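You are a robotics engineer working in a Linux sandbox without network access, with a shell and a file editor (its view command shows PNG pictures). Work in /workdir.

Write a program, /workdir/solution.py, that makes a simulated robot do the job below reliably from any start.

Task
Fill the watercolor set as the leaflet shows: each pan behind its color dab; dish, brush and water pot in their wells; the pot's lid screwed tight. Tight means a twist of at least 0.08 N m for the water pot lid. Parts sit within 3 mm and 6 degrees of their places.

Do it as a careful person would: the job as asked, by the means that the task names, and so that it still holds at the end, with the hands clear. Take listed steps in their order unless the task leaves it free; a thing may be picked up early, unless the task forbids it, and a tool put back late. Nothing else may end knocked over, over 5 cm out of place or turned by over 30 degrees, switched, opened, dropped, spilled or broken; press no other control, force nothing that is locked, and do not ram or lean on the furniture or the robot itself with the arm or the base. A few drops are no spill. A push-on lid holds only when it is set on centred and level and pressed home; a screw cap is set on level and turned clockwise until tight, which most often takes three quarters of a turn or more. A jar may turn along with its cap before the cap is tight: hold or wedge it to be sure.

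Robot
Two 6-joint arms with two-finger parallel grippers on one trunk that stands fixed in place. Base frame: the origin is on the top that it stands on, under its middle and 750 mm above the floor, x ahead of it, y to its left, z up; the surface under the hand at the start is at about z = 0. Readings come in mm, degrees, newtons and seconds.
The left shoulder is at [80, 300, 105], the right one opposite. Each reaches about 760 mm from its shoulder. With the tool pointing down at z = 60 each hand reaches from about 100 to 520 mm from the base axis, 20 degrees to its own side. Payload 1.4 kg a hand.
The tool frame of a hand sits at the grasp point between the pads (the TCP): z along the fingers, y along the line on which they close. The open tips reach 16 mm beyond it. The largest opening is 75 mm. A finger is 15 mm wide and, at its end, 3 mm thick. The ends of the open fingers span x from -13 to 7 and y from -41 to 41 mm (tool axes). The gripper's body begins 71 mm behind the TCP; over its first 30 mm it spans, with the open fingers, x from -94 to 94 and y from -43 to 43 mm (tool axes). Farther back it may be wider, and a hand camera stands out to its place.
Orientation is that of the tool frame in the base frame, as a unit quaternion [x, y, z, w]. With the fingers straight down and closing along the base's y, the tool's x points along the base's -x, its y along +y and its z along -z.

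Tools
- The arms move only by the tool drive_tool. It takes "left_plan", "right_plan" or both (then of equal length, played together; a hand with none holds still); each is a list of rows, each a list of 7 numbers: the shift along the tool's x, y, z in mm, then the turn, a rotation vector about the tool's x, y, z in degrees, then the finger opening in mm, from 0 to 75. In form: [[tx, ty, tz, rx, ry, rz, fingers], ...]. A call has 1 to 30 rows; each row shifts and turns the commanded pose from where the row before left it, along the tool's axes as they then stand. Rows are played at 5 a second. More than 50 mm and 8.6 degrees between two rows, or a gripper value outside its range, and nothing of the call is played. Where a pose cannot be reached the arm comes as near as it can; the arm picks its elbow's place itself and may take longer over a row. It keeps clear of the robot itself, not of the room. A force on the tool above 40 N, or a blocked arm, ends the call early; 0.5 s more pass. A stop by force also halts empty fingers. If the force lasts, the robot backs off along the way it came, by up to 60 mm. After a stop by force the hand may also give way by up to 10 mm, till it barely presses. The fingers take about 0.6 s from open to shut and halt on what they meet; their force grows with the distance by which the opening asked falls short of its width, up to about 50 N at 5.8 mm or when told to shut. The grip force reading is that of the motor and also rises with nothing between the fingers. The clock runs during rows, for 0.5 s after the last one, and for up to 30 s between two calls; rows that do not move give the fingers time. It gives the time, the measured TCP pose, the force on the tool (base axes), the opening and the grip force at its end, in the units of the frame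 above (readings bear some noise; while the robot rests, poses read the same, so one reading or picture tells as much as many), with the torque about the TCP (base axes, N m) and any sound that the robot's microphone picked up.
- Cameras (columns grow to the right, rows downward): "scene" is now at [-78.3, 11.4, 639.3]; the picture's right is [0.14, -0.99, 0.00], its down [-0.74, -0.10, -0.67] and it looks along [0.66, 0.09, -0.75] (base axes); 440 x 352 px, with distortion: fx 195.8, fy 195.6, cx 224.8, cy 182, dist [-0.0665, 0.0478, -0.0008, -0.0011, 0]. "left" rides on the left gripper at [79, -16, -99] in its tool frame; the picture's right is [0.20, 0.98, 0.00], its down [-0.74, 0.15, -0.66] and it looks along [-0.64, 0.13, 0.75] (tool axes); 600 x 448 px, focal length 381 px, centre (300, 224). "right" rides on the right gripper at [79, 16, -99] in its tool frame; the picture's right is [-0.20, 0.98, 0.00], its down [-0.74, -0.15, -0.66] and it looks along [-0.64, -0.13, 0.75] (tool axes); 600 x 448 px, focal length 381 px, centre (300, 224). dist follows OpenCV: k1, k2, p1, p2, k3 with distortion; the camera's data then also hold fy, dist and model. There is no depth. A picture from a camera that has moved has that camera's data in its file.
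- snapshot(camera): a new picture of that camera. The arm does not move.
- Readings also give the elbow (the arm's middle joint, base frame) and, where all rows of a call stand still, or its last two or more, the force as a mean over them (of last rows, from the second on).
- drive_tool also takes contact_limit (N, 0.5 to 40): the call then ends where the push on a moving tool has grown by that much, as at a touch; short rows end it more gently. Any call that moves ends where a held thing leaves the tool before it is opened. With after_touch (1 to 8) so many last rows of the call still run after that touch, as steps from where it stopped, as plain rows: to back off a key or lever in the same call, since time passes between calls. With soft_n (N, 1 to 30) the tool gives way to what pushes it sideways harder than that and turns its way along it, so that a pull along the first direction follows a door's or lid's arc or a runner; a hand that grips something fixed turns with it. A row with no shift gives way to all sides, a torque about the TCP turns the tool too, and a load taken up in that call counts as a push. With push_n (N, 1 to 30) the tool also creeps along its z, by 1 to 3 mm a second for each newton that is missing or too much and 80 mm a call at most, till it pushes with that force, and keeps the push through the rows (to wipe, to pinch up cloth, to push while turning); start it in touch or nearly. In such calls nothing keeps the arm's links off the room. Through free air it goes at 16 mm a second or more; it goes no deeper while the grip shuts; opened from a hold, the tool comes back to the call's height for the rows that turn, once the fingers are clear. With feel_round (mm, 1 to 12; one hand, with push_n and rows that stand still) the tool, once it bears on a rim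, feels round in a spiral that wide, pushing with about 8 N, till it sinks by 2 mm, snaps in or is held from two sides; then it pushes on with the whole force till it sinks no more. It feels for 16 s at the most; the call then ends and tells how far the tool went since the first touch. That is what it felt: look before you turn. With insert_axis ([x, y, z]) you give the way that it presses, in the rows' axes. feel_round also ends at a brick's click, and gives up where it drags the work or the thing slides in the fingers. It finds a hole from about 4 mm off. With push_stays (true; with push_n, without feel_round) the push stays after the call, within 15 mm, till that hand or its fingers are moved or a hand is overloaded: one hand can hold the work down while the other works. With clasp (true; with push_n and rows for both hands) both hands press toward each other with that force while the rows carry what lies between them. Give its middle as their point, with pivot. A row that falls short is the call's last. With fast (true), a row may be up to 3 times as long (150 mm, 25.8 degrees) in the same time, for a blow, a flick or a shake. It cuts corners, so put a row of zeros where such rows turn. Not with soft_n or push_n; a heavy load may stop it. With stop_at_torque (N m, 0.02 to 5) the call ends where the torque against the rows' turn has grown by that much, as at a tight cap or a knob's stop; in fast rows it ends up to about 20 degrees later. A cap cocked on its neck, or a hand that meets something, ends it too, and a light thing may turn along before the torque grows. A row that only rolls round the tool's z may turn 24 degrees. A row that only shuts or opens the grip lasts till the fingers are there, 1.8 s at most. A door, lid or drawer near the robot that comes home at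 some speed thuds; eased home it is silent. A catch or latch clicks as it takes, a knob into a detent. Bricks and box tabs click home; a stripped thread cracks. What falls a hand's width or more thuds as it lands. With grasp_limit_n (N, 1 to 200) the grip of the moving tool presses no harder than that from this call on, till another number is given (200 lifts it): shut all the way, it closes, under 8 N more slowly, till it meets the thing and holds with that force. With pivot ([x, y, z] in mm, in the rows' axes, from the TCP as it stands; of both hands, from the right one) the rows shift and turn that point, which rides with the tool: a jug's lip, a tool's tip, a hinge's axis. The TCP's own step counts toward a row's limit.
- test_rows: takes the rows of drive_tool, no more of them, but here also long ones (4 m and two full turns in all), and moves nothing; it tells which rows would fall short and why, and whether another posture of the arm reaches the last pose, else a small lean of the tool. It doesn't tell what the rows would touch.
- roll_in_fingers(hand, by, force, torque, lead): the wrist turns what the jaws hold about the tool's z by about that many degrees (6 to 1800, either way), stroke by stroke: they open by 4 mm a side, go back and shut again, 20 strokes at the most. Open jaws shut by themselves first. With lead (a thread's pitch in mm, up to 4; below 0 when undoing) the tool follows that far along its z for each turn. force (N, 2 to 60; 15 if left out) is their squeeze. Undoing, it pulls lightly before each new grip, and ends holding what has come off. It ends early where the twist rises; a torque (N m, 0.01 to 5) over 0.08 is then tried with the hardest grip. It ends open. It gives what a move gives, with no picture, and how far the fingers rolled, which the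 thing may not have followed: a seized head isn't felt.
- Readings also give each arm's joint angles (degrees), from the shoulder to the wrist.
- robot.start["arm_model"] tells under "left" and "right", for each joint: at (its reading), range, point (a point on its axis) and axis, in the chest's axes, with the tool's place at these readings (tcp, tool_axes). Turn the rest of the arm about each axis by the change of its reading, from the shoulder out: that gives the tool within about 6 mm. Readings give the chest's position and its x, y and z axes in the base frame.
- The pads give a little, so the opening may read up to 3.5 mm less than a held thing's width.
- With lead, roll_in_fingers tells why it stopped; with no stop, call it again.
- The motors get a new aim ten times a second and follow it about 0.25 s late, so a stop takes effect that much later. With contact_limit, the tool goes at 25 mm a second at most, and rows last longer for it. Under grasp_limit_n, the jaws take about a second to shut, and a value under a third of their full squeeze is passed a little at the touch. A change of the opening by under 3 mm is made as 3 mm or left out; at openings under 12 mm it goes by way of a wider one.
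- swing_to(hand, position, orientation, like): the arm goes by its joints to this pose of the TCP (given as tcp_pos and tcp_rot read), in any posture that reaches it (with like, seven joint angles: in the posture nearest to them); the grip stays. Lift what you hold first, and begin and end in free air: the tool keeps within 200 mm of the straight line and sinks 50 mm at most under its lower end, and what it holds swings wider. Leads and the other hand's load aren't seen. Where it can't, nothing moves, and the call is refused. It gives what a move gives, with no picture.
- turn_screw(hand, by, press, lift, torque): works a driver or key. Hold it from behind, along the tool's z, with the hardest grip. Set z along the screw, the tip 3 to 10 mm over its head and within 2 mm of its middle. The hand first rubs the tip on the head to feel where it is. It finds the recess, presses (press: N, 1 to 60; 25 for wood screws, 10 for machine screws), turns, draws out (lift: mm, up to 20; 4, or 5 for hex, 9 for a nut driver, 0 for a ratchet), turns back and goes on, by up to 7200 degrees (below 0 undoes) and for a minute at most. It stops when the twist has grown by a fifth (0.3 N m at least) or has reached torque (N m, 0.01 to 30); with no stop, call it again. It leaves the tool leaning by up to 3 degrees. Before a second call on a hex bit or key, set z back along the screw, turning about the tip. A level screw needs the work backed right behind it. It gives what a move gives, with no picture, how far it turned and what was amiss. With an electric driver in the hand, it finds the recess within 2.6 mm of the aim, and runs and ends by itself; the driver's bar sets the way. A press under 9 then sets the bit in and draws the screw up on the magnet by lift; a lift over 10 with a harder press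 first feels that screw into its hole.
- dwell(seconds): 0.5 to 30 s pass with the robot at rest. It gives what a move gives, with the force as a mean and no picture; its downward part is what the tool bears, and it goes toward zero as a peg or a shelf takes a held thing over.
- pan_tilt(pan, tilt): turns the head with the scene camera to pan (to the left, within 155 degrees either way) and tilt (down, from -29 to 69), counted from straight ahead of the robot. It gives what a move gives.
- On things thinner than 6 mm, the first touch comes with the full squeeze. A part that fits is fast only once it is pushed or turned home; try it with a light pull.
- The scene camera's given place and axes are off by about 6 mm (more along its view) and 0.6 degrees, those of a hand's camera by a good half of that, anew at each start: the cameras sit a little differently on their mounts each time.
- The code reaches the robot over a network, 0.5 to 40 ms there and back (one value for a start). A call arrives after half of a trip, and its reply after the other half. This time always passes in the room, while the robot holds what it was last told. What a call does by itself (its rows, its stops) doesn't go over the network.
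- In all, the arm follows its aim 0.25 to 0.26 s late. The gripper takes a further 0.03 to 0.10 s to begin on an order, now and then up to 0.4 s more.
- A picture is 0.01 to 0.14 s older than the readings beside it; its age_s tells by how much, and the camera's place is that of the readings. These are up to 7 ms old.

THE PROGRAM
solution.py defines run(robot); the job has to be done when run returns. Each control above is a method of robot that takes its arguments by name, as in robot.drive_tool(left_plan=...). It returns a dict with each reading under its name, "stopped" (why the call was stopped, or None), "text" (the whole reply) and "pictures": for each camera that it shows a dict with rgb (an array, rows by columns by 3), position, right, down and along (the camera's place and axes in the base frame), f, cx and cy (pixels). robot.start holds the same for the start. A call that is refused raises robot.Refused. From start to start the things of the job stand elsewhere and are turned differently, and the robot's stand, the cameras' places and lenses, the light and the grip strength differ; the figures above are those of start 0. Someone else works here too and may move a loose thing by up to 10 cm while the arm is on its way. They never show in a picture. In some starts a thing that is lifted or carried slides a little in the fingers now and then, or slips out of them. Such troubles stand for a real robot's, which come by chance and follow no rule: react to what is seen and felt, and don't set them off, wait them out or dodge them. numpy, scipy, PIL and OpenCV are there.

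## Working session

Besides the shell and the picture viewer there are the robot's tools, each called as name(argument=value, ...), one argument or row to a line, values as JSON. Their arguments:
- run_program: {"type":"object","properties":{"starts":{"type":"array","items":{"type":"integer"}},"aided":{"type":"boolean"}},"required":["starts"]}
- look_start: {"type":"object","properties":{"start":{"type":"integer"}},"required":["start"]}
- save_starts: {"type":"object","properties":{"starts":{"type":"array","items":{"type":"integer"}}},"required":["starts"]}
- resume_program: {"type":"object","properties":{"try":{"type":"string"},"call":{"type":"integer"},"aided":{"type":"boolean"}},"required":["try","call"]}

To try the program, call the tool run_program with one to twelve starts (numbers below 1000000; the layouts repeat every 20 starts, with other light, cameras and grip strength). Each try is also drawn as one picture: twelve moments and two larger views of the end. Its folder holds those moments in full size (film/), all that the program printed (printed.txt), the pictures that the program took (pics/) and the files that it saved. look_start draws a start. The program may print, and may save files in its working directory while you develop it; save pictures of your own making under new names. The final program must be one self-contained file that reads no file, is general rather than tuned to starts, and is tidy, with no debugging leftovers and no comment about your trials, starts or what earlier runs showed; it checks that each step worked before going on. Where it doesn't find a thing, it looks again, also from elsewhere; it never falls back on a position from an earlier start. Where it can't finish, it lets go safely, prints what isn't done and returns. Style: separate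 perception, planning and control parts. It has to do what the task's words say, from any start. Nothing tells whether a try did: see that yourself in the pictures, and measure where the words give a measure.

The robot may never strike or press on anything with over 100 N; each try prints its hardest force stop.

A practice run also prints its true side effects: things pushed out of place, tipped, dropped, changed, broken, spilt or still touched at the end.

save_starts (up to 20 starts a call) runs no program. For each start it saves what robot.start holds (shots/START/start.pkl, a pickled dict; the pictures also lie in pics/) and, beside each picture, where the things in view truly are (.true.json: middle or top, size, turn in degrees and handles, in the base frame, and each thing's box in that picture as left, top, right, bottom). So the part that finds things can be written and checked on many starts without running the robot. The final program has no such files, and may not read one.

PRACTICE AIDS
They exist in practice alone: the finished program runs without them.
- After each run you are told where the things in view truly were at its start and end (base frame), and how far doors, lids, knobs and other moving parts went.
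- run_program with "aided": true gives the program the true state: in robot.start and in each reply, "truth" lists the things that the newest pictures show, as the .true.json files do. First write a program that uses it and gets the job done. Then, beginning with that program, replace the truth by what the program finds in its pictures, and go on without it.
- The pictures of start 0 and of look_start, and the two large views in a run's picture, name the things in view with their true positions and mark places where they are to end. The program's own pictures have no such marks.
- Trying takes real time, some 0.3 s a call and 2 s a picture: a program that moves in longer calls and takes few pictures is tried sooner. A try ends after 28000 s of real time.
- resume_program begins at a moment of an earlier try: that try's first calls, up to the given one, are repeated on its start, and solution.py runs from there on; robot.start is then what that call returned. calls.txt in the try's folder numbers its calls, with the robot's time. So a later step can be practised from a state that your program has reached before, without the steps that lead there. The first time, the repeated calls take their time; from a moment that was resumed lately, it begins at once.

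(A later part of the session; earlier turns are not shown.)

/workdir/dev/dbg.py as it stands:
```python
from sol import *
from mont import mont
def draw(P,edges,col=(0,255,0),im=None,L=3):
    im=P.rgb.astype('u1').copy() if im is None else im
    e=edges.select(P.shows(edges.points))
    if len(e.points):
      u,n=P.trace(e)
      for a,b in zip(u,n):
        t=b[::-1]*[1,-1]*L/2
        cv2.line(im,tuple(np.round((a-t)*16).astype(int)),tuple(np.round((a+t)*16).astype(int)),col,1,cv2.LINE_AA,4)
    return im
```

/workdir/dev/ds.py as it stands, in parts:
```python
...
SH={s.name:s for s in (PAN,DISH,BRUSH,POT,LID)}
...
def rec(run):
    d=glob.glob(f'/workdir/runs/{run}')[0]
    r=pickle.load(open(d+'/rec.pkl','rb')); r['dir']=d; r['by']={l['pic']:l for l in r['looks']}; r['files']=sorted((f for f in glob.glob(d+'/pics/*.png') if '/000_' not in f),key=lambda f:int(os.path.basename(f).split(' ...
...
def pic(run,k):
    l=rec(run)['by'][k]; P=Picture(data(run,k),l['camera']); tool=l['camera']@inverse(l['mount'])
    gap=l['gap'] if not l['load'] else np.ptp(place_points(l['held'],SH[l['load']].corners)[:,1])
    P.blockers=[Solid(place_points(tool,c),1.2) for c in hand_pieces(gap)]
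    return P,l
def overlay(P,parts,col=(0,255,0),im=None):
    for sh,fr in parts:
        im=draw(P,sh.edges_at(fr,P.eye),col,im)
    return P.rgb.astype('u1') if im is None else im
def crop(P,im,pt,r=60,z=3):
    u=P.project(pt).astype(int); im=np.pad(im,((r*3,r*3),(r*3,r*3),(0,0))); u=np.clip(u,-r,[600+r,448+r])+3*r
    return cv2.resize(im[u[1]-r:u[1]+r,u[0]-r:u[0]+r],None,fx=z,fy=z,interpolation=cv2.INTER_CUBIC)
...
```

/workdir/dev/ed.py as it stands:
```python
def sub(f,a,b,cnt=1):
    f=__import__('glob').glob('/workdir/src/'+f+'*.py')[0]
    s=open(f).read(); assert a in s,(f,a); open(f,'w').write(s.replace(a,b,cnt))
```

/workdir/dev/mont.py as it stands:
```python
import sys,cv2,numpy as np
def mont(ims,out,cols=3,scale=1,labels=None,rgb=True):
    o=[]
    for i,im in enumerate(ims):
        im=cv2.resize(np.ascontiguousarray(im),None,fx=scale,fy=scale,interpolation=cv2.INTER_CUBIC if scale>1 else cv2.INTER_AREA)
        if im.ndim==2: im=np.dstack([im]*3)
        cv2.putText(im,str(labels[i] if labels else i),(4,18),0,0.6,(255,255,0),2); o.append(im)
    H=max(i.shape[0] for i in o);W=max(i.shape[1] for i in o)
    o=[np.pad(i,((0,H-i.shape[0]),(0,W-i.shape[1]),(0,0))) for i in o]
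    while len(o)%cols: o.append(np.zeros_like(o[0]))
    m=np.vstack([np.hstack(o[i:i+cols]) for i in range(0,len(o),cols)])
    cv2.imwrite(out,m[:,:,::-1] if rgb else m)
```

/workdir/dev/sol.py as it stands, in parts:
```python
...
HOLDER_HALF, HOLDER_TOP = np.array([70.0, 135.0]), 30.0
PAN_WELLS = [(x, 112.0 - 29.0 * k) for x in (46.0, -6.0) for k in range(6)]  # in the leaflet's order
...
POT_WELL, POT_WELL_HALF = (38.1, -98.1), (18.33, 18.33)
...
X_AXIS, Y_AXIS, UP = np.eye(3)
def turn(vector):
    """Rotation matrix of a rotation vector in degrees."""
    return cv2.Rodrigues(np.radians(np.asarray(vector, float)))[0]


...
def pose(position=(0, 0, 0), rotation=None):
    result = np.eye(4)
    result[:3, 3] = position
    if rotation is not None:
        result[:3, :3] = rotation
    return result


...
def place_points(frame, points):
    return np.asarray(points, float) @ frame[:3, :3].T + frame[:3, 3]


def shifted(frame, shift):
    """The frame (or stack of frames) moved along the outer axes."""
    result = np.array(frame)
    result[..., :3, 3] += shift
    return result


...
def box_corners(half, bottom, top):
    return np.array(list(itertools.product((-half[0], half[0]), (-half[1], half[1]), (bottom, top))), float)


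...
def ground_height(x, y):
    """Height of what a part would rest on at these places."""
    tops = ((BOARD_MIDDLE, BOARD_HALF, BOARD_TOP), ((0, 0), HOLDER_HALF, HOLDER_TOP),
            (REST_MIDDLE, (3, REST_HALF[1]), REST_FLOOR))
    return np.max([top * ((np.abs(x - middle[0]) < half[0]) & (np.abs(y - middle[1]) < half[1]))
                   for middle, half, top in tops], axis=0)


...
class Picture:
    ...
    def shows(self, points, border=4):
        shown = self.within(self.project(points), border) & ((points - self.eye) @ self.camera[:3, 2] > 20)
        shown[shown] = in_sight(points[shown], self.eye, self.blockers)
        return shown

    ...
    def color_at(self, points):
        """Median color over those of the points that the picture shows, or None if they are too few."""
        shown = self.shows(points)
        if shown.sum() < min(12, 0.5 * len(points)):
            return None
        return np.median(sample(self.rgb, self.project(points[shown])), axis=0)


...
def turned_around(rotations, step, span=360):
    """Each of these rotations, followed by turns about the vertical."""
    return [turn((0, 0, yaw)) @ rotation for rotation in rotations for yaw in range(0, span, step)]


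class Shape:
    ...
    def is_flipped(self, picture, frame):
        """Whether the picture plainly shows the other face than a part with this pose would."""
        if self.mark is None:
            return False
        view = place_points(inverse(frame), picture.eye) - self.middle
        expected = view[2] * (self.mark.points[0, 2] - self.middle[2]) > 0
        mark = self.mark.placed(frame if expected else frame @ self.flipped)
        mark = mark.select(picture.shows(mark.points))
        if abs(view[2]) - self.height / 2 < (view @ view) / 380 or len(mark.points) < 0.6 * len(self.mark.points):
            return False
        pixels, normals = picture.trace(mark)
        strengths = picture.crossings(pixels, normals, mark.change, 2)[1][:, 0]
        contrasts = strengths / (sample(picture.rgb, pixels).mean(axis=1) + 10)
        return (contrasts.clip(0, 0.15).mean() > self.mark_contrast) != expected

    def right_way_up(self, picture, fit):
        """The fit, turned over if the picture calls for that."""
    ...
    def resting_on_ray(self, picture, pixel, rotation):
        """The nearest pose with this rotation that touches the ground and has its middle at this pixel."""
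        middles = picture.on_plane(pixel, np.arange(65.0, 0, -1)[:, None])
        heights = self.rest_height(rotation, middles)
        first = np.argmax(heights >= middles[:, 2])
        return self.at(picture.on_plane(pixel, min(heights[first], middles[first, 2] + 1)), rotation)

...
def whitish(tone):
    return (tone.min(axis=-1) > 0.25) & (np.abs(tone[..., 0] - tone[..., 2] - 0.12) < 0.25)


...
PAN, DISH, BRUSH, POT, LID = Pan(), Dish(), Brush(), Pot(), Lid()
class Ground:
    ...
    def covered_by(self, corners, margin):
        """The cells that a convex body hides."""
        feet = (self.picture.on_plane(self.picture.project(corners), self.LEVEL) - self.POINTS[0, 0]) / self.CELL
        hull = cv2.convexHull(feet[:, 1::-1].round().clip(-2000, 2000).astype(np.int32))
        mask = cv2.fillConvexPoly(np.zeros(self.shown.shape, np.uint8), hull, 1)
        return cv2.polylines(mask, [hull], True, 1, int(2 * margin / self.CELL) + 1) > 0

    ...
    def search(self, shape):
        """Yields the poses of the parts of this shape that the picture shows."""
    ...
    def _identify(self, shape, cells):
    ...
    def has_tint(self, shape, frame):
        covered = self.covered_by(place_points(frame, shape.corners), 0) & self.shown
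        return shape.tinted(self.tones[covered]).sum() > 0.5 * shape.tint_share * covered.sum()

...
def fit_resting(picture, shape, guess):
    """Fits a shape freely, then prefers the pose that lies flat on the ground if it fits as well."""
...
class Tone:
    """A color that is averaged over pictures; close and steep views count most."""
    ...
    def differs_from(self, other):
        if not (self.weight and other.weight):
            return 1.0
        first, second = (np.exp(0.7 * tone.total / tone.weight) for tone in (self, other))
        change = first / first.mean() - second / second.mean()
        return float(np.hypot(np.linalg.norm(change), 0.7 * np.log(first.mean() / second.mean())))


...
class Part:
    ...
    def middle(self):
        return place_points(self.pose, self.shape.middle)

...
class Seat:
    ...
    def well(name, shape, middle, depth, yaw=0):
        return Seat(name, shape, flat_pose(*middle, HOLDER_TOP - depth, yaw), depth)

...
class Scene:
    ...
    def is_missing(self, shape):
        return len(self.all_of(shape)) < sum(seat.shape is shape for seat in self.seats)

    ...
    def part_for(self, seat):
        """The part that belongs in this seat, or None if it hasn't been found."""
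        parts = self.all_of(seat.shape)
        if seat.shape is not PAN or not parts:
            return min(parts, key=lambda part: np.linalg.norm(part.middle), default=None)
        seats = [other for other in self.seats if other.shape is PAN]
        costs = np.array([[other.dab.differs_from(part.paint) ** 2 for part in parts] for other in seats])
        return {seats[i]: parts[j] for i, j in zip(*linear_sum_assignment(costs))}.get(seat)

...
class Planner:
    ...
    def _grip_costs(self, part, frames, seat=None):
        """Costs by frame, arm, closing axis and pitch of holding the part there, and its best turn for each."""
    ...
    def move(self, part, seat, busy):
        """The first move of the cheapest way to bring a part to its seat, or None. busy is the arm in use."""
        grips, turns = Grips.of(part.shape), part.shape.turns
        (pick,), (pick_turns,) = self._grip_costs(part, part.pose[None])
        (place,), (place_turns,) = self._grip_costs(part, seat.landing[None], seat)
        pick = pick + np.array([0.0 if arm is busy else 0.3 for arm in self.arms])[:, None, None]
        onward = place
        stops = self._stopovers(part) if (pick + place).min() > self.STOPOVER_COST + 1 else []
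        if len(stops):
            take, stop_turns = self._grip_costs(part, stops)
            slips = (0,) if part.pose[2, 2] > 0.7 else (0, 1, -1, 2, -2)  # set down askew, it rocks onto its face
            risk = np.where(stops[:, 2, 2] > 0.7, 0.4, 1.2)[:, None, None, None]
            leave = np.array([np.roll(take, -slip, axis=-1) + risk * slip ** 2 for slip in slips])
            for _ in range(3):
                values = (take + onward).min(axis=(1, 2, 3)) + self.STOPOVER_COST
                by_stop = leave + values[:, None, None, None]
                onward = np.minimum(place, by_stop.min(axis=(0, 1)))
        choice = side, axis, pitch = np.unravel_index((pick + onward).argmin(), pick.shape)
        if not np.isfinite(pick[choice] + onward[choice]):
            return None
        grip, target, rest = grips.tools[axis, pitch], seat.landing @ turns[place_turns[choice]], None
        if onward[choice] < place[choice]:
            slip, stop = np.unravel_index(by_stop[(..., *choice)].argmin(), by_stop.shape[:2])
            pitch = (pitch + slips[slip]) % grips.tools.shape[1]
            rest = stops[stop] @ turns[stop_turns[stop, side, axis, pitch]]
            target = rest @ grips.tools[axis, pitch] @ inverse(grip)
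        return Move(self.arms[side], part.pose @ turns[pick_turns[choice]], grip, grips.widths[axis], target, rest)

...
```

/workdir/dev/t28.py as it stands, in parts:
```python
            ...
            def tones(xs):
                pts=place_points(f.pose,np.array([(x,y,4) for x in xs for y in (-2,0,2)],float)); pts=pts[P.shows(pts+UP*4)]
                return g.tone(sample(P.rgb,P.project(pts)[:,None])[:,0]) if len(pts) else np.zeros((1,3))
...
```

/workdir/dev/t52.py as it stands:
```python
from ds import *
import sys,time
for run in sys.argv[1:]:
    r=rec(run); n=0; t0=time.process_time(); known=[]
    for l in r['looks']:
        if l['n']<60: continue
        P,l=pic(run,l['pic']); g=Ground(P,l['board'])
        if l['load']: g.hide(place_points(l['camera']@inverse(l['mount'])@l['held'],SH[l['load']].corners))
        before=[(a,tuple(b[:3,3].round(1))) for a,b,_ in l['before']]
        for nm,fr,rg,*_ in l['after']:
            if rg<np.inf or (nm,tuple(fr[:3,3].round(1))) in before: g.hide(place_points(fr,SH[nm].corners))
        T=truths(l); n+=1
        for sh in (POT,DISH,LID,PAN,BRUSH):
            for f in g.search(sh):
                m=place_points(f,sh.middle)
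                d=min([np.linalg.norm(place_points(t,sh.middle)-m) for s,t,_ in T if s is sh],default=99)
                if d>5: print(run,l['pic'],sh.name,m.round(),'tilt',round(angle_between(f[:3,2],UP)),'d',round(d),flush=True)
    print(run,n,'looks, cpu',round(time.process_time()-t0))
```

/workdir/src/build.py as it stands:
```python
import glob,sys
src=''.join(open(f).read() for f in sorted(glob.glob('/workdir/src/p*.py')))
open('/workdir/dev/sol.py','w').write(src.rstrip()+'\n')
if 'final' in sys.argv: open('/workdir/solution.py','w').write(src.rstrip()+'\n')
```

```bash
cd /workdir/dev; for s in 151 153; do echo == $s; grep -E "TESTDROP|RECOVER|PLAN|STOP|SHORT|new pan|GONE|FILL" ../runs/036_start$s/log.txt | awk '/TESTDROP/{f=1} f' | cut -c1-150 | uniq -c -f2 | head -48; done
```

```text
== 151
      1 [ 85   179s] TESTDROP at [  47.1 -105.4   38.2]
      1 [ 86   181s] RECOVER test drop
      1 [ 89   184s]      new pan [  29.6 -102.3   32.6] y18 t87 ERR[ 1.6  0.7 -1.4] dy18.3 tt90 rinf
      1 [ 91   187s] PLAN pan 1 of the back row: left w22.0 pan [  29.5 -102.4   32. ] y3 t87 ERR[ 1.5  0.6 -2. ] dy3.4 tt90 tilt 3->0 rest [ 35. 307.  28.] c
      1 [109   213s] PLAN pan 1 of the back row: left w22.0 pan [ 35.3 301.1  28. ] y-74 t90 ERR[0.3 0.1 0. ] dy15.9 tt90 tilt 40->40 rest [ 35. 300.  12.] cp
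      1 [112   222s] RECOVER the pan is not as it was seen before
      1 [112   222s] PLAN pan 1 of the back row: left w22.0 pan [ 35.3 300.7  28. ] y40 t90 ERR[ 0.3 -0.3 -0. ] dy39.8 tt90 tilt 20->50 rest [ -65. -240.   12
      1 [126   247s]    STOP drive_tool stopped in row 2 (left hand): the force on the tool changed by as much as was asked; the commanded pose now lies on th
      1 [132   254s] PLAN pan 1 of the back row: left w32.0 pan [ -66.2 -237.8   19. ] y-45 t0 ERR[-0.2  0.2  0. ] dy0.2 tt0 tilt 0->0 rest None cpu 0.0
      1 [148   285s] FILL pan 2 of the back row
      1 [148   285s] PLAN pan 2 of the back row: left w32.0 pan [ 95.3 190.4  19. ] y14 t0 ERR[ 0.3  0.4 -0. ] dy-0.2 tt0 tilt 0->0 rest None cpu 0.0
      1 [158   307s] TESTDROP at [  42.5 -108.9   39.4]
      1 [159   310s] RECOVER test drop
      1 [162   313s]      new pan [ 38.6 -98.5  31.9] y164 t24 ERR[-0.4  0.5  0.9] dy-0.0 tt25 rinf
      1 [164   317s] PLAN pan 2 of the back row: left w22.0 pan [ 38.7 -98.5  31.8] y164 t25 ERR[-0.3  0.5  0.8] dy0.1 tt25 tilt 5->20 rest [ 35. 300.  12.] c
      1 [180   343s] PLAN pan 2 of the back row: left w32.0 pan [ 34.5 300.2  19. ] y120 t0 ERR[-0.5  0.2  0. ] dy-0.0 tt0 tilt 0->0 rest None cpu 0.0
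      1 [199   378s]      GONE lid [141.5 402.6  26.3] y0 t42
      1 [202   383s] FILL pan 3 of the back row
      1 [202   383s] PLAN pan 3 of the back row: left w32.0 pan [  15.3 -190.4   19. ] y-179 t0 ERR[ 0.3 -0.4 -0. ] dy-0.2 tt0 tilt 10->10 rest None cpu 0.0
      1 [213   404s] TESTDROP at [ 38.9 -86.2  38.5]
      1 [214   407s] RECOVER test drop
      1 [217   410s]      new pan [ 36.2 -92.5  30. ] y169 t2 ERR[-1.8  3.5  5. ] dy-0.5 tt0 rinf
      1 [219   412s] PLAN pan 3 of the back row: left w32.0 pan [ 37.1 -94.5  27.1] y170 t1 ERR[-0.9  1.5  2.1] dy0.2 tt0 tilt 1->0 rest None cpu 0.0
      1 [238   438s] FILL pan 4 of the back row
      1 [238   438s] PLAN pan 4 of the back row: left w32.0 pan [-65.5 190.3  19. ] y-9 t0 ERR[-0.5  0.3 -0. ] dy-0.4 tt0 tilt 0->0 rest None cpu 0.0
      1 [249   468s] TESTDROP at [  36.4 -104.3   38.9]
      1 [250   470s] RECOVER test drop
      1 [253   473s]      new pan [ 38.2 -97.7  35.5] y5 t83 ERR[-0.8  2.3  6.5] dy-24.4 tt90 rinf
      1 [257   480s] PLAN pan 4 of the back row: right w32.0 pan [ 40.2 -95.5  33.1] y11 t91 ERR[1.2 4.5 4.1] dy-18.3 tt90 tilt 31->50 rest [ -65. -240.   12.
      1 [260   492s] RECOVER the pan is not as it was seen before
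      1 [262   502s]      new pan [ 40.2 -99.7  27.7] y8 t89 ERR[ 1.2  0.3 -1.3] dy-21.3 tt90 rinf
      1 [262   502s]      GONE pan [ 40.2 -95.5  33.1] y11 t91 ERR[1.2 4.5 4.1] dy-18.3 tt90
     10 [264   507s] PLAN none pan 4 of the back row
== 153
      1 [103   210s] TESTDROP at [ 28.1 -96.9  39.4]
      1 [104   213s] RECOVER test drop
      1 [110   228s] PLAN pan 3 of the back row: right w32.0 pan [46. 83. 31.] y180 t0 ERR[-0.3  0.   0. ] dy0.0 tt0 tilt 0->0 rest None cpu 0.0
      1 [127   269s] PLAN pan 2 of the back row: right w32.0 pan [46. 54. 31.] y0 t0 ERR[-0.3  0.   0. ] dy0.0 tt0 tilt 0->0 rest None cpu 0.0
      1 [135   292s]    STOP drive_tool stopped in row 6 (right hand): the held thing left the tool; the commanded pose is now the measured one
      1 [135   292s] RECOVER the pan has slipped out of the fingers
      1 [138   296s]      new pan [45.7 13.5 37. ] y168 t0 ERR[ 0.4  0.5 -0. ] dy-0.1 tt0 rinf
      1 [140   305s]      GONE pan [-4.6 -9.3 30. ] y5 t63
      1 [144   327s]      GONE dish [-64.   42.6  56. ] y0 t89
      1 [146   336s]      GONE pan [ -52.2 -174.9   18.9] y75 t0
      1 [150   341s]      new pan [  35.7 -100.7   34. ] y-31 t90 ERR[-0.6 -0.7  0. ] dy-44.3 tt90 rinf
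      1 [150   341s]      new pan [  21.8 -212.4   19. ] y71 t0 ERR[ 0.5 -0.4 -0. ] dy-0.5 tt0 rinf
      1 [152   345s] PLAN pan 3 of the back row: right w22.0 pan [ 37.  -99.1  33. ] y28 t88 ERR[ 0.7  0.9 -1. ] dy14.7 tt90 tilt 2->0 rest [  35. -307.   28.
      1 [168   370s] PLAN pan 3 of the back row: right w22.0 pan [  33.9 -301.7   28. ] y168 t90 ERR[-0.4  0.3 -0. ] dy-13.4 tt90 tilt 40->40 rest [  85. -240
      1 [185   398s] PLAN pan 3 of the back row: right w22.0 pan [  83.7 -240.1   19. ] y-122 t0 ERR[-0.6 -0.1 -0. ] dy0.4 tt0 tilt 0->0 rest None cpu 0.0
      1 [205   432s] FILL pan 4 of the back row
      1 [205   432s] PLAN pan 2 of the back row: right w32.0 pan [45.8 13.2 36.9] y168 t0 ERR[ 0.5  0.2 -0.1] dy-0.1 tt0 tilt 0->0 rest None cpu 0.0
      1 [215   453s] TESTDROP at [-36.3 -93.7  39.4]
      1 [216   455s] RECOVER test drop
      1 [229   492s]      new pan [-37.2 -92.1  33.9] y2 t1 ERR[-0.5  0.9  1.9] dy0.3 tt0 rinf
      1 [231   495s] PLAN pan 4 of the back row: right w32.0 pan [-65.  190.4  19. ] y-10 t0 ERR[-0.3  0.4 -0. ] dy-0.5 tt0 tilt 10->10 rest None cpu 0.0
      1 [246   537s] FILL pan 5 of the back row
      1 [246   537s] PLAN pan 5 of the back row: left w32.0 pan [ 85.1 266.9  19. ] y113 t0 ERR[-0.2 -0.1  0. ] dy-0.0 tt0 tilt 10->10 rest None cpu 0.0
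      1 [266   582s] FILL pan 6 of the back row
      1 [266   582s] PLAN pan 6 of the back row: right w32.0 pan [  21.2 -212.3   18.9] y71 t0 ERR[-0.1 -0.3 -0.1] dy-0.4 tt0 tilt 0->0 rest None cpu 0.0
      1 [276   607s] TESTDROP at [  40.3 -105.9   38. ]
      1 [277   609s] RECOVER test drop
      1 [280   613s]      new pan [ 36.6 -96.6  33.7] y15 t88 ERR[-2.7 -3.6  4.7] dy-14.7 tt90 rinf
      1 [282   620s] PLAN pan 6 of the back row: right w32.0 pan [46. -4. 31.] y180 t0 ERR[-0.3  0.   0. ] dy0.0 tt0 tilt 0->0 rest None cpu 0.0
      1 [297   682s] FILL pan 1 of the front row
      1 [297   682s] PLAN pan 1 of the front row: left w22.0 pan [-64.8 256.   19. ] y-4 t0 ERR[-0.1  1.  -0. ] dy-0.1 tt0 tilt 0->0 rest None cpu 0.0
      1 [316   722s] FILL pan 2 of the front row
      1 [316   722s] PLAN pan 2 of the front row: right w32.0 pan [  95. -190.   19.] y160 t0 ERR[-0.3  0.   0. ] dy0.0 tt0 tilt 0->0 rest None cpu 0.0
      1 [325   744s] TESTDROP at [ 40.3 -94.5  39.7]
      1 [326   745s] RECOVER test drop
      1 [335   757s] PLAN pan 2 of the front row: right w32.0 pan [  34.8 -191.    19. ] y-0 t0 ERR[-0.5 -0.   0. ] dy-0.2 tt0 tilt 0->0 rest None cpu 0.0
      1 [352   791s] FILL pan 3 of the front row
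      1 [352   791s] PLAN pan 3 of the front row: left w32.0 pan [ 15.5 190.7  19. ] y160 t0 ERR[ 0.2  0.7 -0. ] dy0.2 tt0 tilt 0->0 rest None cpu 0.0
```

```bash
cd /workdir/dev; awk '/^\[10[4-9]|^\[110/' ../runs/036_start153/log.txt | grep -v -E "settle|follow" | cut -c1-140 | head -14; cat > t53.py <<'E'
from ds import *
import sys
np.set_printoptions(precision=2,suppress=True,linewidth=200)
def tone(t,w):
    T=Tone(); T.total,T.weight=t,w; return T
run=sys.argv[1]
r=rec(run)
for n in map(int,sys.argv[2:]):
    l=[l for l in r['looks'] if l['n']<=n][-1]
    pans=[(a[1][:3,3],tone(a[3],a[4])) for a in l['after'] if a[0]=='pan']; dabs=[tone(*d) for d in l['dabs']]
    C=np.array([[d.differs_from(p[1]) for p in pans] for d in dabs]); I,J=linear_sum_assignment(C**2)
    print('call',n,len(pans),'pans')
    for i,j in zip(I,J):
        o=np.argsort(C[:,j]); print(' seat',i+1,pans[j][0].round(),'cost %.2f'%C[i,j],'best seats',o[:2]+1,C[o[:2],j],'pan',pans[j][1].total/max(pans[j][1].weight,1e-9),'w%.1f'%pans[j][1].weight,'dab',dabs[i].total/dabs[i].weight)
E
python3 t53.py 036_start153 110
```

```text
[104   213s] RECOVER test drop
[107   216s] look right pic37 at [ 71.4 -40.   99.4] sup 0.96 n 305 corr [ 0.6 -0.3 -0.1 -0.  -0.  -0. ] cpu 6.5 parts 16
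[107   216s]      upd pan [-4.6 -9.3 30. ] y5 t63 r202
[110   228s] look left pic38 at [ 34.7 398.9  99.8] sup 1.00 n 36 corr [-0.4  0.1 -0.2  0.1  0.   0.1] cpu 0.4 parts 16
[110   228s]      upd pan [ 95.3 320.   19. ] y22 t0 ERR[-0. -0. -0.] dy-0.4 tt0 r230
[110   228s] PLAN pan 3 of the back row: right w32.0 pan [46. 83. 31.] y180 t0 ERR[-0.3  0.   0. ] dy0.0 tt0 tilt 0->0 rest None cpu 0.0
call 110 12 pans
 seat 1 [ 46. 112.  24.] cost 0.03 best seats [1 2] [0.03 0.3 ] pan [ 0.95  0.75 -0.43] w14.4 dab [ 0.98  0.8  -0.44]
 seat 2 [ 15. 190.  12.] cost 0.46 best seats [9 4] [0.08 0.26] pan [0.77 0.52 0.23] w1.9 dab [ 0.92  0.25 -0.63]
 seat 3 [46. 83. 24.] cost 0.34 best seats [ 2 10] [0.04 0.31] pan [ 0.89  0.2  -0.58] w2.8 dab [ 0.84 -0.47 -0.54]
 seat 4 [-65. 190.  12.] cost 0.01 best seats [4 9] [0.01 0.26] pan [0.9  0.33 0.62] w1.0 dab [0.92 0.34 0.61]
 seat 5 [ 85. 267.  12.] cost 0.06 best seats [5 6] [0.06 0.35] pan [ 0.09 -0.35  0.34] w0.6 dab [ 0.21 -0.27  0.47]
 seat 6 [ -52. -175.   12.] cost 0.15 best seats [6 5] [0.15 0.27] pan [0.01 0.07 0.7 ] w1.1 dab [-0.31 -0.18  0.61]
 seat 7 [-65. 254.  12.] cost 0.07 best seats [7 6] [0.07 0.41] pan [-0.53  0.37  0.46] w0.6 dab [-0.44  0.53  0.61]
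 seat 8 [  95. -190.   12.] cost 0.10 best seats [ 8 12] [0.1  0.43] pan [-0.05  0.25 -0.49] w0.8 dab [ 0.03  0.45 -0.44]
 seat 9 [-5. -3. 27.] cost 0.17 best seats [ 9 11] [0.17 0.24] pan [0.56 0.32 0.19] w0.9 dab [0.91 0.69 0.41]
 seat 10 [ 95. 320.  12.] cost 0.13 best seats [10 12] [0.13 0.34] pan [ 0.24 -0.21 -0.39] w0.9 dab [ 0.35 -0.21 -0.55]
 seat 11 [-65. 320.  12.] cost 0.10 best seats [11  5] [0.1  0.31] pan [0.3  0.25 0.36] w2.6 dab [0.48 0.46 0.57]
 seat 12 [ 15. 254.  12.] cost 0.01 best seats [12  5] [0.01 0.45] pan [-0.39 -0.51 -0.46] w0.4 dab [-0.4  -0.52 -0.49]
```

```bash
cd /workdir/dev; grep -E "pan \[ *-4\.[0-9]+ +-9|dish \[-64" ../runs/036_start153/log.txt | cut -c1-100; cat > t54.py <<'E'
from ds import *
ims=[];lab=[]
r=rec('036_start153')
for l in r['looks']:
    for a in l['after']:
        m=place_points(a[1],SH[a[0]].middle)
        if (a[0]=='pan' and np.linalg.norm(m-(-4.6,-9.3,30))<6 or a[0]=='dish' and m[2]>50) and not any(b[0]==a[0] and np.allclose(b[1],a[1]) for b in l['before']):
            P,_=pic('036_start153',l['pic']); ims+=[crop(P,P.rgb.astype('u1'),m,60,2),crop(P,overlay(P,[(SH[a[0]],a[1])]),m,60,2)]; lab+=[l['pic']]*2
mont(ims[:6],'/workdir/v/ghost.png',6,0.8,lab)
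pts=np.array([(x,y,30) for x in (-30,-40,-62,66,-20) for y in np.arange(-50,130,8)]+[(x,-60,30) for x in range(-60,60,6)],float)
for run in ('036_start153','036_start151','034_start142','034_start146','034_start154','034_start168','030_start141','030_start143','030_start145','030_start148','030_start149'):
  for hand in ('left','right'):
    W=[]
    for l in [l for l in rec(run)['looks'] if l['hand']==hand and not l['load']][:14]:
        P,_=pic(run,l['pic']); c=P.color_at(pts)
        if c is None: continue
        t=np.log((c+10)/(l['board']+10)); W.append(t[0]-t[2])
    print(run[-3:],hand[0],np.percentile(W,[0,50,100]),end=' | ')
E
python3 t54.py
```

```text
[107   216s]      upd pan [-4.6 -9.3 30. ] y5 t63 r202
[140   305s]      GONE pan [-4.6 -9.3 30. ] y5 t63
[142   314s]      new dish [-64.   42.6  56. ] y0 t89 rinf
[144   327s]      GONE dish [-64.   42.6  56. ] y0 t89
153 l [-0.06  0.46  0.59] | 153 r [0.31 0.45 0.51] | 151 l [0.48 0.51 0.53] | 151 r [0.48 0.49 0.52] | 142 l [0.47 0.48 0.54] | 142 r [0.42 0.46 0.49] | 146 l [0.48 0.5  0.52] | 146 r [0.44 0.48 0.52] | 154 l [0.44 0.51 0.58] | 154 r [0.2  0.41 0.5 ] | 168 l [0.47 0.51 0.56] | 168 r [0.46 0.47 0.49] | 141 l [0.46 0.51 0.53] | 141 r [0.4  0.49 0.5 ] | 143 l [0.48 0.51 0.53] | 143 r [0.36 0.49 0.51] | 145 l [0.47 0.51 0.55] | 145 r [0.48 0.5  0.52] | 148 l [0.45 0.5  0.52] | 148 r [0.45 0.48 0.5 ] | 149 l [0.45 0.5  0.53] | 149 r [0.39 0.47 0.51] | 
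```

View /workdir/v/ghost.png

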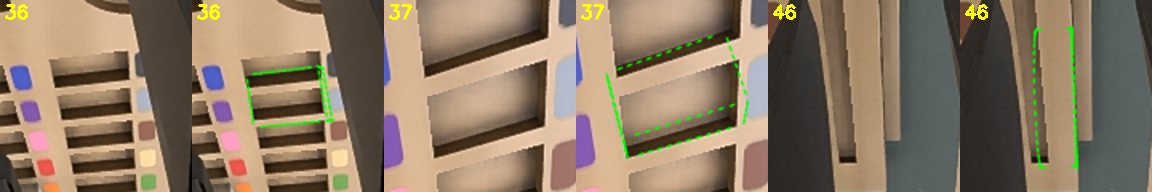

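```bash
cd /workdir/dev; python3 - <<'E'
from ed import sub
sub('p4','''            return False
        return self.has_tint(shape, fit.pose)
''','''            return False
        on_holder = ground_height(*place_points(fit.pose, shape.middle)[:2]) == HOLDER_TOP
        if shape in (PAN, DISH) and on_holder and fit.pose[2, 2] < 0.99 and self.looks_wooden(shape, fit.pose):
            return False
        return self.has_tint(shape, fit.pose)

    def looks_wooden(self, shape, frame):
        """Whether the part's place is hardly paler than the wood around it; a glare makes wood look whitish."""
        inside, widened = (self.covered_by(place_points(frame, shape.corners), rim) & self.shown for rim in (0, 10))
        warmth = self.tones[..., 0] - self.tones[..., 2]
        around = warmth[widened & ~inside]
        return len(around) > 0 and np.sum(warmth[inside] < np.percentile(around, 60) - 0.14) < 0.15 * inside.sum()
''')
sub('p5','''        costs = np.array([[other.dab.differs_from(part.paint) ** 2 for part in parts] for other in seats])
''','''        differences = np.array([[other.dab.differs_from(part.paint) for part in parts] for other in seats])
        costs = np.log1p((differences / 0.15) ** 2)  # one misread color must not unsettle the others
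''')
sub('p6','''        (pick,), (pick_turns,) = self._grip_costs(part, part.pose[None])
''','''        sunk = np.clip(ground_height(*part.middle[:2]) + 1 - part.middle[2], 0, 4)  # a rim may stop the fingers early
        (pick,), (pick_turns,) = self._grip_costs(part, shifted(part.pose, UP * sunk)[None])
''')
E
cd ..; python3 src/build.py; awk 'length>120' dev/sol.py; cd dev
cat > t55.py <<'E'
from ds import *
def tone(t,w):
    T=Tone(); T.total,T.weight=t,w; return T
for d in sorted(glob.glob('/workdir/runs/0[23][0-9]_*')):
    run=os.path.basename(d)
    if not os.path.exists(d+'/rec.pkl') or run<'024': continue
    try: r=rec(run)
    except Exception as e: continue
    n=diff=0; ex=[]
    for l in r['looks']:
        pans=[(a[1][:3,3],tone(a[3],a[4])) for a in l['after'] if a[0]=='pan']; dabs=[tone(*d) for d in l['dabs']]
        if len(pans)<11 or l['n']<70: continue
        C=np.array([[d.differs_from(p[1]) for p in pans] for d in dabs])
        a=dict(zip(*linear_sum_assignment(C**2))); b=dict(zip(*linear_sum_assignment(np.log1p((C/0.15)**2)))); n+=1
        if a!=b:
            diff+=1
            ok=lambda m: sum(np.linalg.norm(pans[j][0][:2]-PAN_WELLS[i])<2 for i,j in m.items())
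            ex.append((l['n'],int(ok(a)),int(ok(b))))
    if diff: print(run,diff,'/',n,ex[:5])
    rec.cache_clear()
E
python3 t55.py; python3 t51.py | tail -12 | grep -v found; python3 t52.py 036_start153
```

```text
035_start151 9 / 256 [(946, 9, 10), (948, 9, 10), (964, 9, 9), (967, 9, 9), (981, 9, 9)]
035_start157 2 / 560 [(835, 4, 6), (1181, 9, 11)]
036_start153 22 / 69 [(107, 1, 2), (110, 1, 2), (113, 1, 2), (120, 1, 1), (123, 1, 1)]
035_start151 14 of 23
035_start157 10 of 24
036_start153 79 pan [ 37. -97.  34.] tilt 88 d 6
036_start153 73 looks, cpu 232
```

run_program(
  starts=[151,153,157],
  aided=true,
)

```text
start 151: the program ran to its end; ended at 302 s after 137 calls; force stops 0; side effects: none; picture: runs/037_start151/film.png
truly, at the start (base frame, mm): large watercolor pan middle [380.0, 440.0, 19.0], turned -68.0 degrees; large watercolor pan middle [300.0, -70.0, 19.0], turned -89.0 degrees; square water pot middle [371.0, -135.0, 33.0], turned -172.0 degrees; large watercolor pan middle [220.0, 310.0, 19.0], turned -99.0 degrees; large watercolor pan middle [380.0, 375.0, 19.0], turned -110.0 degrees; short wash brush middle [409.0, 120.0, 23.0], turned -90.0 degrees; large watercolor pan middle [223.0, -52.0, 19.0], turned 69.0 degrees; large watercolor pan middle [220.0, 375.0, 19.0], turned -94.0 degrees; large watercolor pan middle [380.0, -70.0, 19.0], turned -110.0 degrees; large watercolor pan middle [300.0, 310.0, 19.0], turned -110.0 degrees; small mixing dish middle [161.0, -194.0, 16.0], turned -150.0 degrees; large watercolor pan middle [282.0, 389.0, 19.0], turned 19.0 degrees; large watercolor pan middle [380.0, 310.0, 19.0], turned -76.0 degrees; water pot lid middle [333.0, -281.0, 18.0], turned -31.0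 degrees; watercolor board middle [305.0, 120.0, 12.0], turned -90.0 degrees; wooden pan holder middle [285.0, 120.0, 21.0], turned -90.0 degrees
truly, at the end (base frame, mm): large watercolor pan middle [380.0, 440.0, 19.0], turned -68.0 degrees; large watercolor pan middle [319.0, 26.0, 32.0], turned -142.0 degrees; large watercolor pan middle [300.0, -70.0, 19.0], turned -89.0 degrees; square water pot middle [371.0, -135.0, 33.0], turned -172.0 degrees; large watercolor pan middle [220.0, 310.0, 19.0], turned -99.0 degrees; large watercolor pan middle [380.0, 375.0, 19.0], turned -110.0 degrees; short wash brush middle [409.0, 120.0, 23.0], turned -90.0 degrees; large watercolor pan middle [223.0, -52.0, 19.0], turned 69.0 degrees; large watercolor pan middle [220.0, 375.0, 19.0], turned -94.0 degrees; large watercolor pan middle [220.0, 440.0, 19.0], turned -83.0 degrees; large watercolor pan middle [380.0, -70.0, 19.0], turned -110.0 degrees; small mixing dish middle [161.0, -194.0, 16.0], turned -150.0 degrees; large watercolor pan middle [347.0, 409.0, 19.0], turned 20.0 degrees; water pot lid middle [333.0, -281.0, 18.0], turned -31.0 degrees; wooden pan holder middle [285.0, 120.0, 21.0], turned -90.0 degrees; watercolor board middle [305.0, 120.0, 12.0], turned -90.0 degrees
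pan 1 of the back row: test drop
FAILED pan 1 of the back row

start 153: the program ran to its end; ended at 791 s after 363 calls; force stops 0; side effects: none; picture: runs/037_start153/film.png
truly, at the start (base frame, mm): large watercolor pan middle [380.0, 240.0, 19.0], turned -68.0 degrees; large watercolor pan middle [300.0, 240.0, 19.0], turned -77.0 degrees; large watercolor pan middle [300.0, -270.0, 19.0], turned -89.0 degrees; square water pot middle [256.0, -350.0, 33.0], turned 29.0 degrees; large watercolor pan middle [220.0, 110.0, 19.0], turned -99.0 degrees; large watercolor pan middle [370.0, 187.0, 19.0], turned 23.0 degrees; short wash brush middle [409.0, -80.0, 23.0], turned -90.0 degrees; large watercolor pan middle [233.0, -255.0, 19.0], turned -15.0 degrees; large watercolor pan middle [220.0, 175.0, 19.0], turned -94.0 degrees; large watercolor pan middle [220.0, 240.0, 19.0], turned -83.0 degrees; large watercolor pan middle [380.0, -270.0, 19.0], turned -110.0 degrees; large watercolor pan middle [300.0, 110.0, 19.0], turned -110.0 degrees; small mixing dish middle [220.0, -480.0, 20.0], turned 80.0 degrees; large watercolor pan middle [300.0, 175.0, 19.0], turned -102.0 degrees; large watercolor pan middle [380.0, 110.0, 19.0], turned -76.0 degrees; napkin middle [562.0, 327.0, 18.0], its own corners [[598.0, 361.0, 1.0], [642.0, 278.0, 1.0], [567.0, 400.0, 1.0], [527.0, 420.0, 1.0]], 22% lying open
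truly, at the end (base frame, mm): large watercolor pan middle [330.0, 32.0, 31.0], turned -90.0 degrees; large watercolor pan middle [331.0, -26.0, 31.0], turned 90.0 degrees; square water pot middle [256.0, -350.0, 33.0], turned 29.0 degrees; large watercolor pan middle [330.0, -55.0, 31.0], turned -90.0 degrees; large watercolor pan middle [331.0, -84.0, 31.0], turned -90.0 degrees; short wash brush middle [409.0, -80.0, 23.0], turned -90.0 degrees; large watercolor pan middle [331.0, -113.0, 31.0], turned -90.0 degrees; large watercolor pan middle [279.0, 32.0, 31.0], turned -90.0 degrees; large watercolor pan middle [220.0, 240.0, 19.0], turned -83.0 degrees; large watercolor pan middle [279.0, 3.0, 31.0], turned 90.0 degrees; large watercolor pan middle [278.0, -26.0, 31.0], turned -90.0 degrees; small mixing dish middle [220.0, -480.0, 20.0], turned 80.0 degrees; large watercolor pan middle [330.0, 3.0, 31.0], turned -90.0 degrees; water pot lid middle [305.0, -473.0, 18.0], turned -62.0 degrees; wooden pan holder middle [285.0, -80.0, 21.0], turned -90.0 degrees; watercolor board middle [305.0, -80.0, 12.0], turned -90.0 degrees
pan 3 of the back row: test drop
pan 4 of the back row: test drop
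pan 6 of the back row: test drop
pan 6 of the back row: the pan is not as it was seen before
pan 6 of the back row: the pan is not as it was seen before
pan 2 of the front row: test drop

start 157: the program ran to its end; ended at 197 s after 103 calls; force stops 0; side effects: none; picture: runs/037_start157/film.png
truly, at the start (base frame, mm): large watercolor pan middle [380.0, 440.0, 19.0], turned -68.0 degrees; large watercolor pan middle [300.0, -70.0, 19.0], turned -89.0 degrees; square water pot middle [291.0, -200.0, 33.0], turned -147.0 degrees; large watercolor pan middle [220.0, 310.0, 19.0], turned -99.0 degrees; large watercolor pan middle [387.0, 358.0, 19.0], turned 134.0 degrees; short wash brush middle [409.0, 120.0, 23.0], turned -90.0 degrees; large watercolor pan middle [220.0, -70.0, 19.0], turned -95.0 degrees; large watercolor pan middle [220.0, 375.0, 19.0], turned -94.0 degrees; large watercolor pan middle [380.0, -70.0, 19.0], turned -110.0 degrees; large watercolor pan middle [300.0, 310.0, 19.0], turned -110.0 degrees; small mixing dish middle [201.0, -196.0, 20.0], turned 75.0 degrees; large watercolor pan middle [308.0, 358.0, 19.0], turned -132.0 degrees; large watercolor pan middle [397.0, 291.0, 19.0], turned -11.0 degrees; water pot lid middle [311.0, -311.0, 18.0], turned -23.0 degrees; watercolor set leaflet middle [572.0, 184.0, 133.0], turned -95.0 degrees; watercolor board middle [305.0, 120.0, 12.0], turned -90.0 degrees
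truly, at the end (base frame, mm): large watercolor pan middle [380.0, 440.0, 19.0], turned -68.0 degrees; large watercolor pan middle [300.0, -70.0, 19.0], turned -89.0 degrees; square water pot middle [291.0, -200.0, 33.0], turned -147.0 degrees; short wash brush middle [409.0, 120.0, 23.0], turned -90.0 degrees; large watercolor pan middle [220.0, -70.0, 19.0], turned -95.0 degrees; large watercolor pan middle [220.0, 375.0, 19.0], turned -94.0 degrees; large watercolor pan middle [220.0, 440.0, 19.0], turned -83.0 degrees; large watercolor pan middle [380.0, -70.0, 19.0], turned -110.0 degrees; small mixing dish middle [201.0, -196.0, 20.0], turned 75.0 degrees; large watercolor pan middle [317.0, 16.0, 34.0], turned -68.0 degrees; water pot lid middle [311.0, -311.0, 18.0], turned -23.0 degrees; wooden pan holder middle [285.0, 120.0, 21.0], turned -90.0 degrees; watercolor board middle [305.0, 120.0, 12.0], turned -90.0 degrees; watercolor set leaflet middle [572.0, 184.0, 133.0], turned -95.0 degrees
pan 1 of the back row: the pan is not as it was seen before
pan 2 of the back row: test drop
pan 2 of the back row: the pan is not as it was seen before
FAILED pan 2 of the back row
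```

```bash
cd /workdir/dev; for s in 151 157; do echo == $s; grep -E "TESTDROP|RECOVER|PLAN|STOP|SHORT|new pan|upd pan \[ *[2345][0-9].[0-9] +-(9|10)|GONE|FILL" ../runs/037_start$s/log.txt | awk '/TESTDROP/{f=1} f' | cut -c1-130 | uniq -c -f2 | head -14; done
cat > t56.py <<'E'
from ds import *
ims=[];lab=[]
for run in ('037_start151','037_start157'):
    r=rec(run); k=0
    for l in r['looks']:
        T=[x for x in l['truth'] or [] if x['name']=='large watercolor pan' and np.linalg.norm((np.array(x['centre'])-l['origin'])[:2]-POT_WELL)<20]
        if not T or l['load']: continue
        P,l=pic(run,l['pic']); mid=np.array(T[0]['centre'])-l['origin']
        if P.shows(mid[None]+box_corners((14,14),7,8)).mean()>0.7 and np.linalg.norm(mid-P.eye)<280 and k<6:
            parts=[(PAN,a[1]) for a in l['after'] if a[0]=='pan' and np.linalg.norm(a[1][:3,3]-mid)<25]
            ims.append(crop(P,overlay(P,parts),mid,50,2)); lab.append(f"{l['pic']} t{T[0]['tilt']}"); k+=1
mont(ims,'/workdir/v/well.png',6,1,lab)
E
python3 t56.py
```

```text
== 151
      1 [ 71   143s] TESTDROP at [  47.4 -104.5   39.6]
      1 [ 72   145s] RECOVER test drop
== 157
      1 [ 92   172s] TESTDROP at [  31.2 -106.2   41.5]
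      1 [ 93   175s] RECOVER test drop
      1 [ 96   178s]      new pan [ 29.6 -98.5  39.4] y111 t90 ERR[-2.7  5.5  5.4] dy-0.6 tt90 rinf
      1 [ 98   181s]      upd pan [ 29.6 -98.3  39.5] y117 t90 ERR[-2.7  5.7  5.5] dy4.9 tt90 r196
      1 [ 98   181s] PLAN pan 2 of the back row: left w22.0 pan [ 29.6 -98.3  39.5] y117 t90 ERR[-2.7  5.7  5.5] dy4.9 tt90 tilt 20->50 re
      1 [101   191s] RECOVER the pan is not as it was seen before
      1 [103   197s]      GONE pan [ 29.6 -98.3  39.5] y117 t90 ERR[-2.7  5.7  5.5] dy4.9 tt90
```

View /workdir/v/well.png

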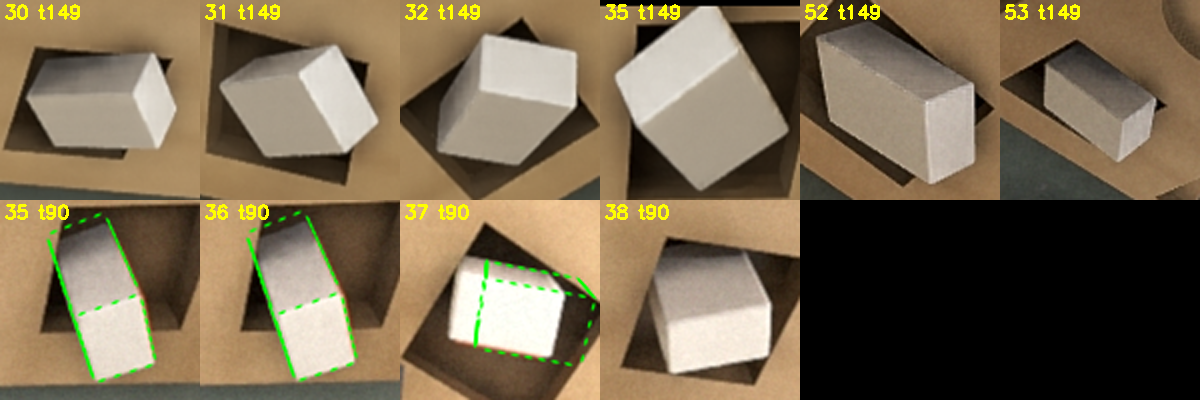

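```bash
cd /workdir/dev; python3 - <<'E'
from ed import sub
sub('p4','''        leans = ((0, 45), (45, 0), (68, 0), (22, 90), (45, 90), (68, 90))
        self.wedged = turned_around([turn((0, pitch, 0)) @ turn((roll, 0, 0)) for pitch, roll in leans], 15)

    def guesses(self, cells):
        """On the holder a pan may also stick in a well at any slant."""
        usual, unusual = super().guesses(cells)
        place = cells.mean(axis=0)
        if (np.abs(place[:2]) < HOLDER_HALF + 20).all():
            unusual += [(place, rotation) for rotation in self.wedged]
        return usual, unusual
''','''        self.wedged = turned_around([turn((0, pitch, 0)) @ turn((roll, 0, 0))
                                     for pitch, step in ((0, 45), (16, 18), (32, 22.5), (50, 30), (70, 45))
                                     for roll in np.arange(90, 270, step)], 15)
''')
sub('p4','''    mark, mark_contrast = None, 0.0                # an inner edge that tells its top from its underside
''','''    mark, mark_contrast = None, 0.0                # an inner edge that tells its top from its underside
    wedged = ()                                    # rotations with which it may stick in a well
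''')
sub('p4','''    def search(self, shape):
        """Yields the poses of the parts of this shape that the picture shows."""
''','''    def search(self, shape, thorough):
        """Yields the poses of the parts of this shape that the picture shows; if thorough, wedged ones too."""
''')
sub('p4','self._identify(shape, self.POINTS[near & tinted])','self._identify(shape, self.POINTS[near & tinted], thorough)')
sub('p4','''    def _identify(self, shape, cells):
        picture = self.picture
''','''    def _identify(self, shape, cells, thorough):
        picture, groups, middle = self.picture, shape.guesses(cells), cells.mean(axis=0)
        if thorough and (np.abs(middle[:2]) < HOLDER_HALF + 20).all():
            groups.append([(middle, rotation) for rotation in shape.wedged])
''')
sub('p4','for group in shape.guesses(cells):','for group in groups:')
sub('p4','''            fits = [fit_resting(picture, shape, shape.resting_on_ray(picture, *guess[1:])) for guess in ranked[:4]]
''','''            fits = [fit_resting(picture, shape, shape.resting_on_ray(picture, *guess[1:]))
                    for guess in ranked[:max(4, len(ranked) // 50)]]
''')
sub('p4','''            if any(fit.pose[2, 2] > 0.6 for fit in good):
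                break
            rival = 0.1 + max([fit.support for fit in fits if fit.pose[2, 2] > 0.6], default=0)
''','''            if any(fit.pose[2, 2] > 0.6 for fit in good):
                break
            rival = rival or 0.1 + max([fit.support for fit in fits if fit.pose[2, 2] > 0.6], default=0)
''')
sub('p5','ground.search(shape):','ground.search(shape, bool(self.is_missing(shape) and self.mislaid)):')
E
grep -n "lost" ../src/*.py
```

```text
../src/p5_scene.py:95:        self.lost = []  # places where a part was last known to be
../src/p5_scene.py:106:            self.lost.append(part.middle)
../src/p8_job.py:74:            if scene.lost:
../src/p8_job.py:75:                self.unseen = Lookouts.LIKELIHOOD + 30 * sum(Lookouts.near(place, 70) for place in scene.lost)
../src/p8_job.py:76:                scene.lost.clear()
../src/p8_job.py:266:        """Frees the hand after a setback: sets its load aside, or notes where it was lost."""
../src/p8_job.py:316:                self.take_stock(30 if self.scene.lost or self.scene.is_missing(seat.shape) else 0)
```

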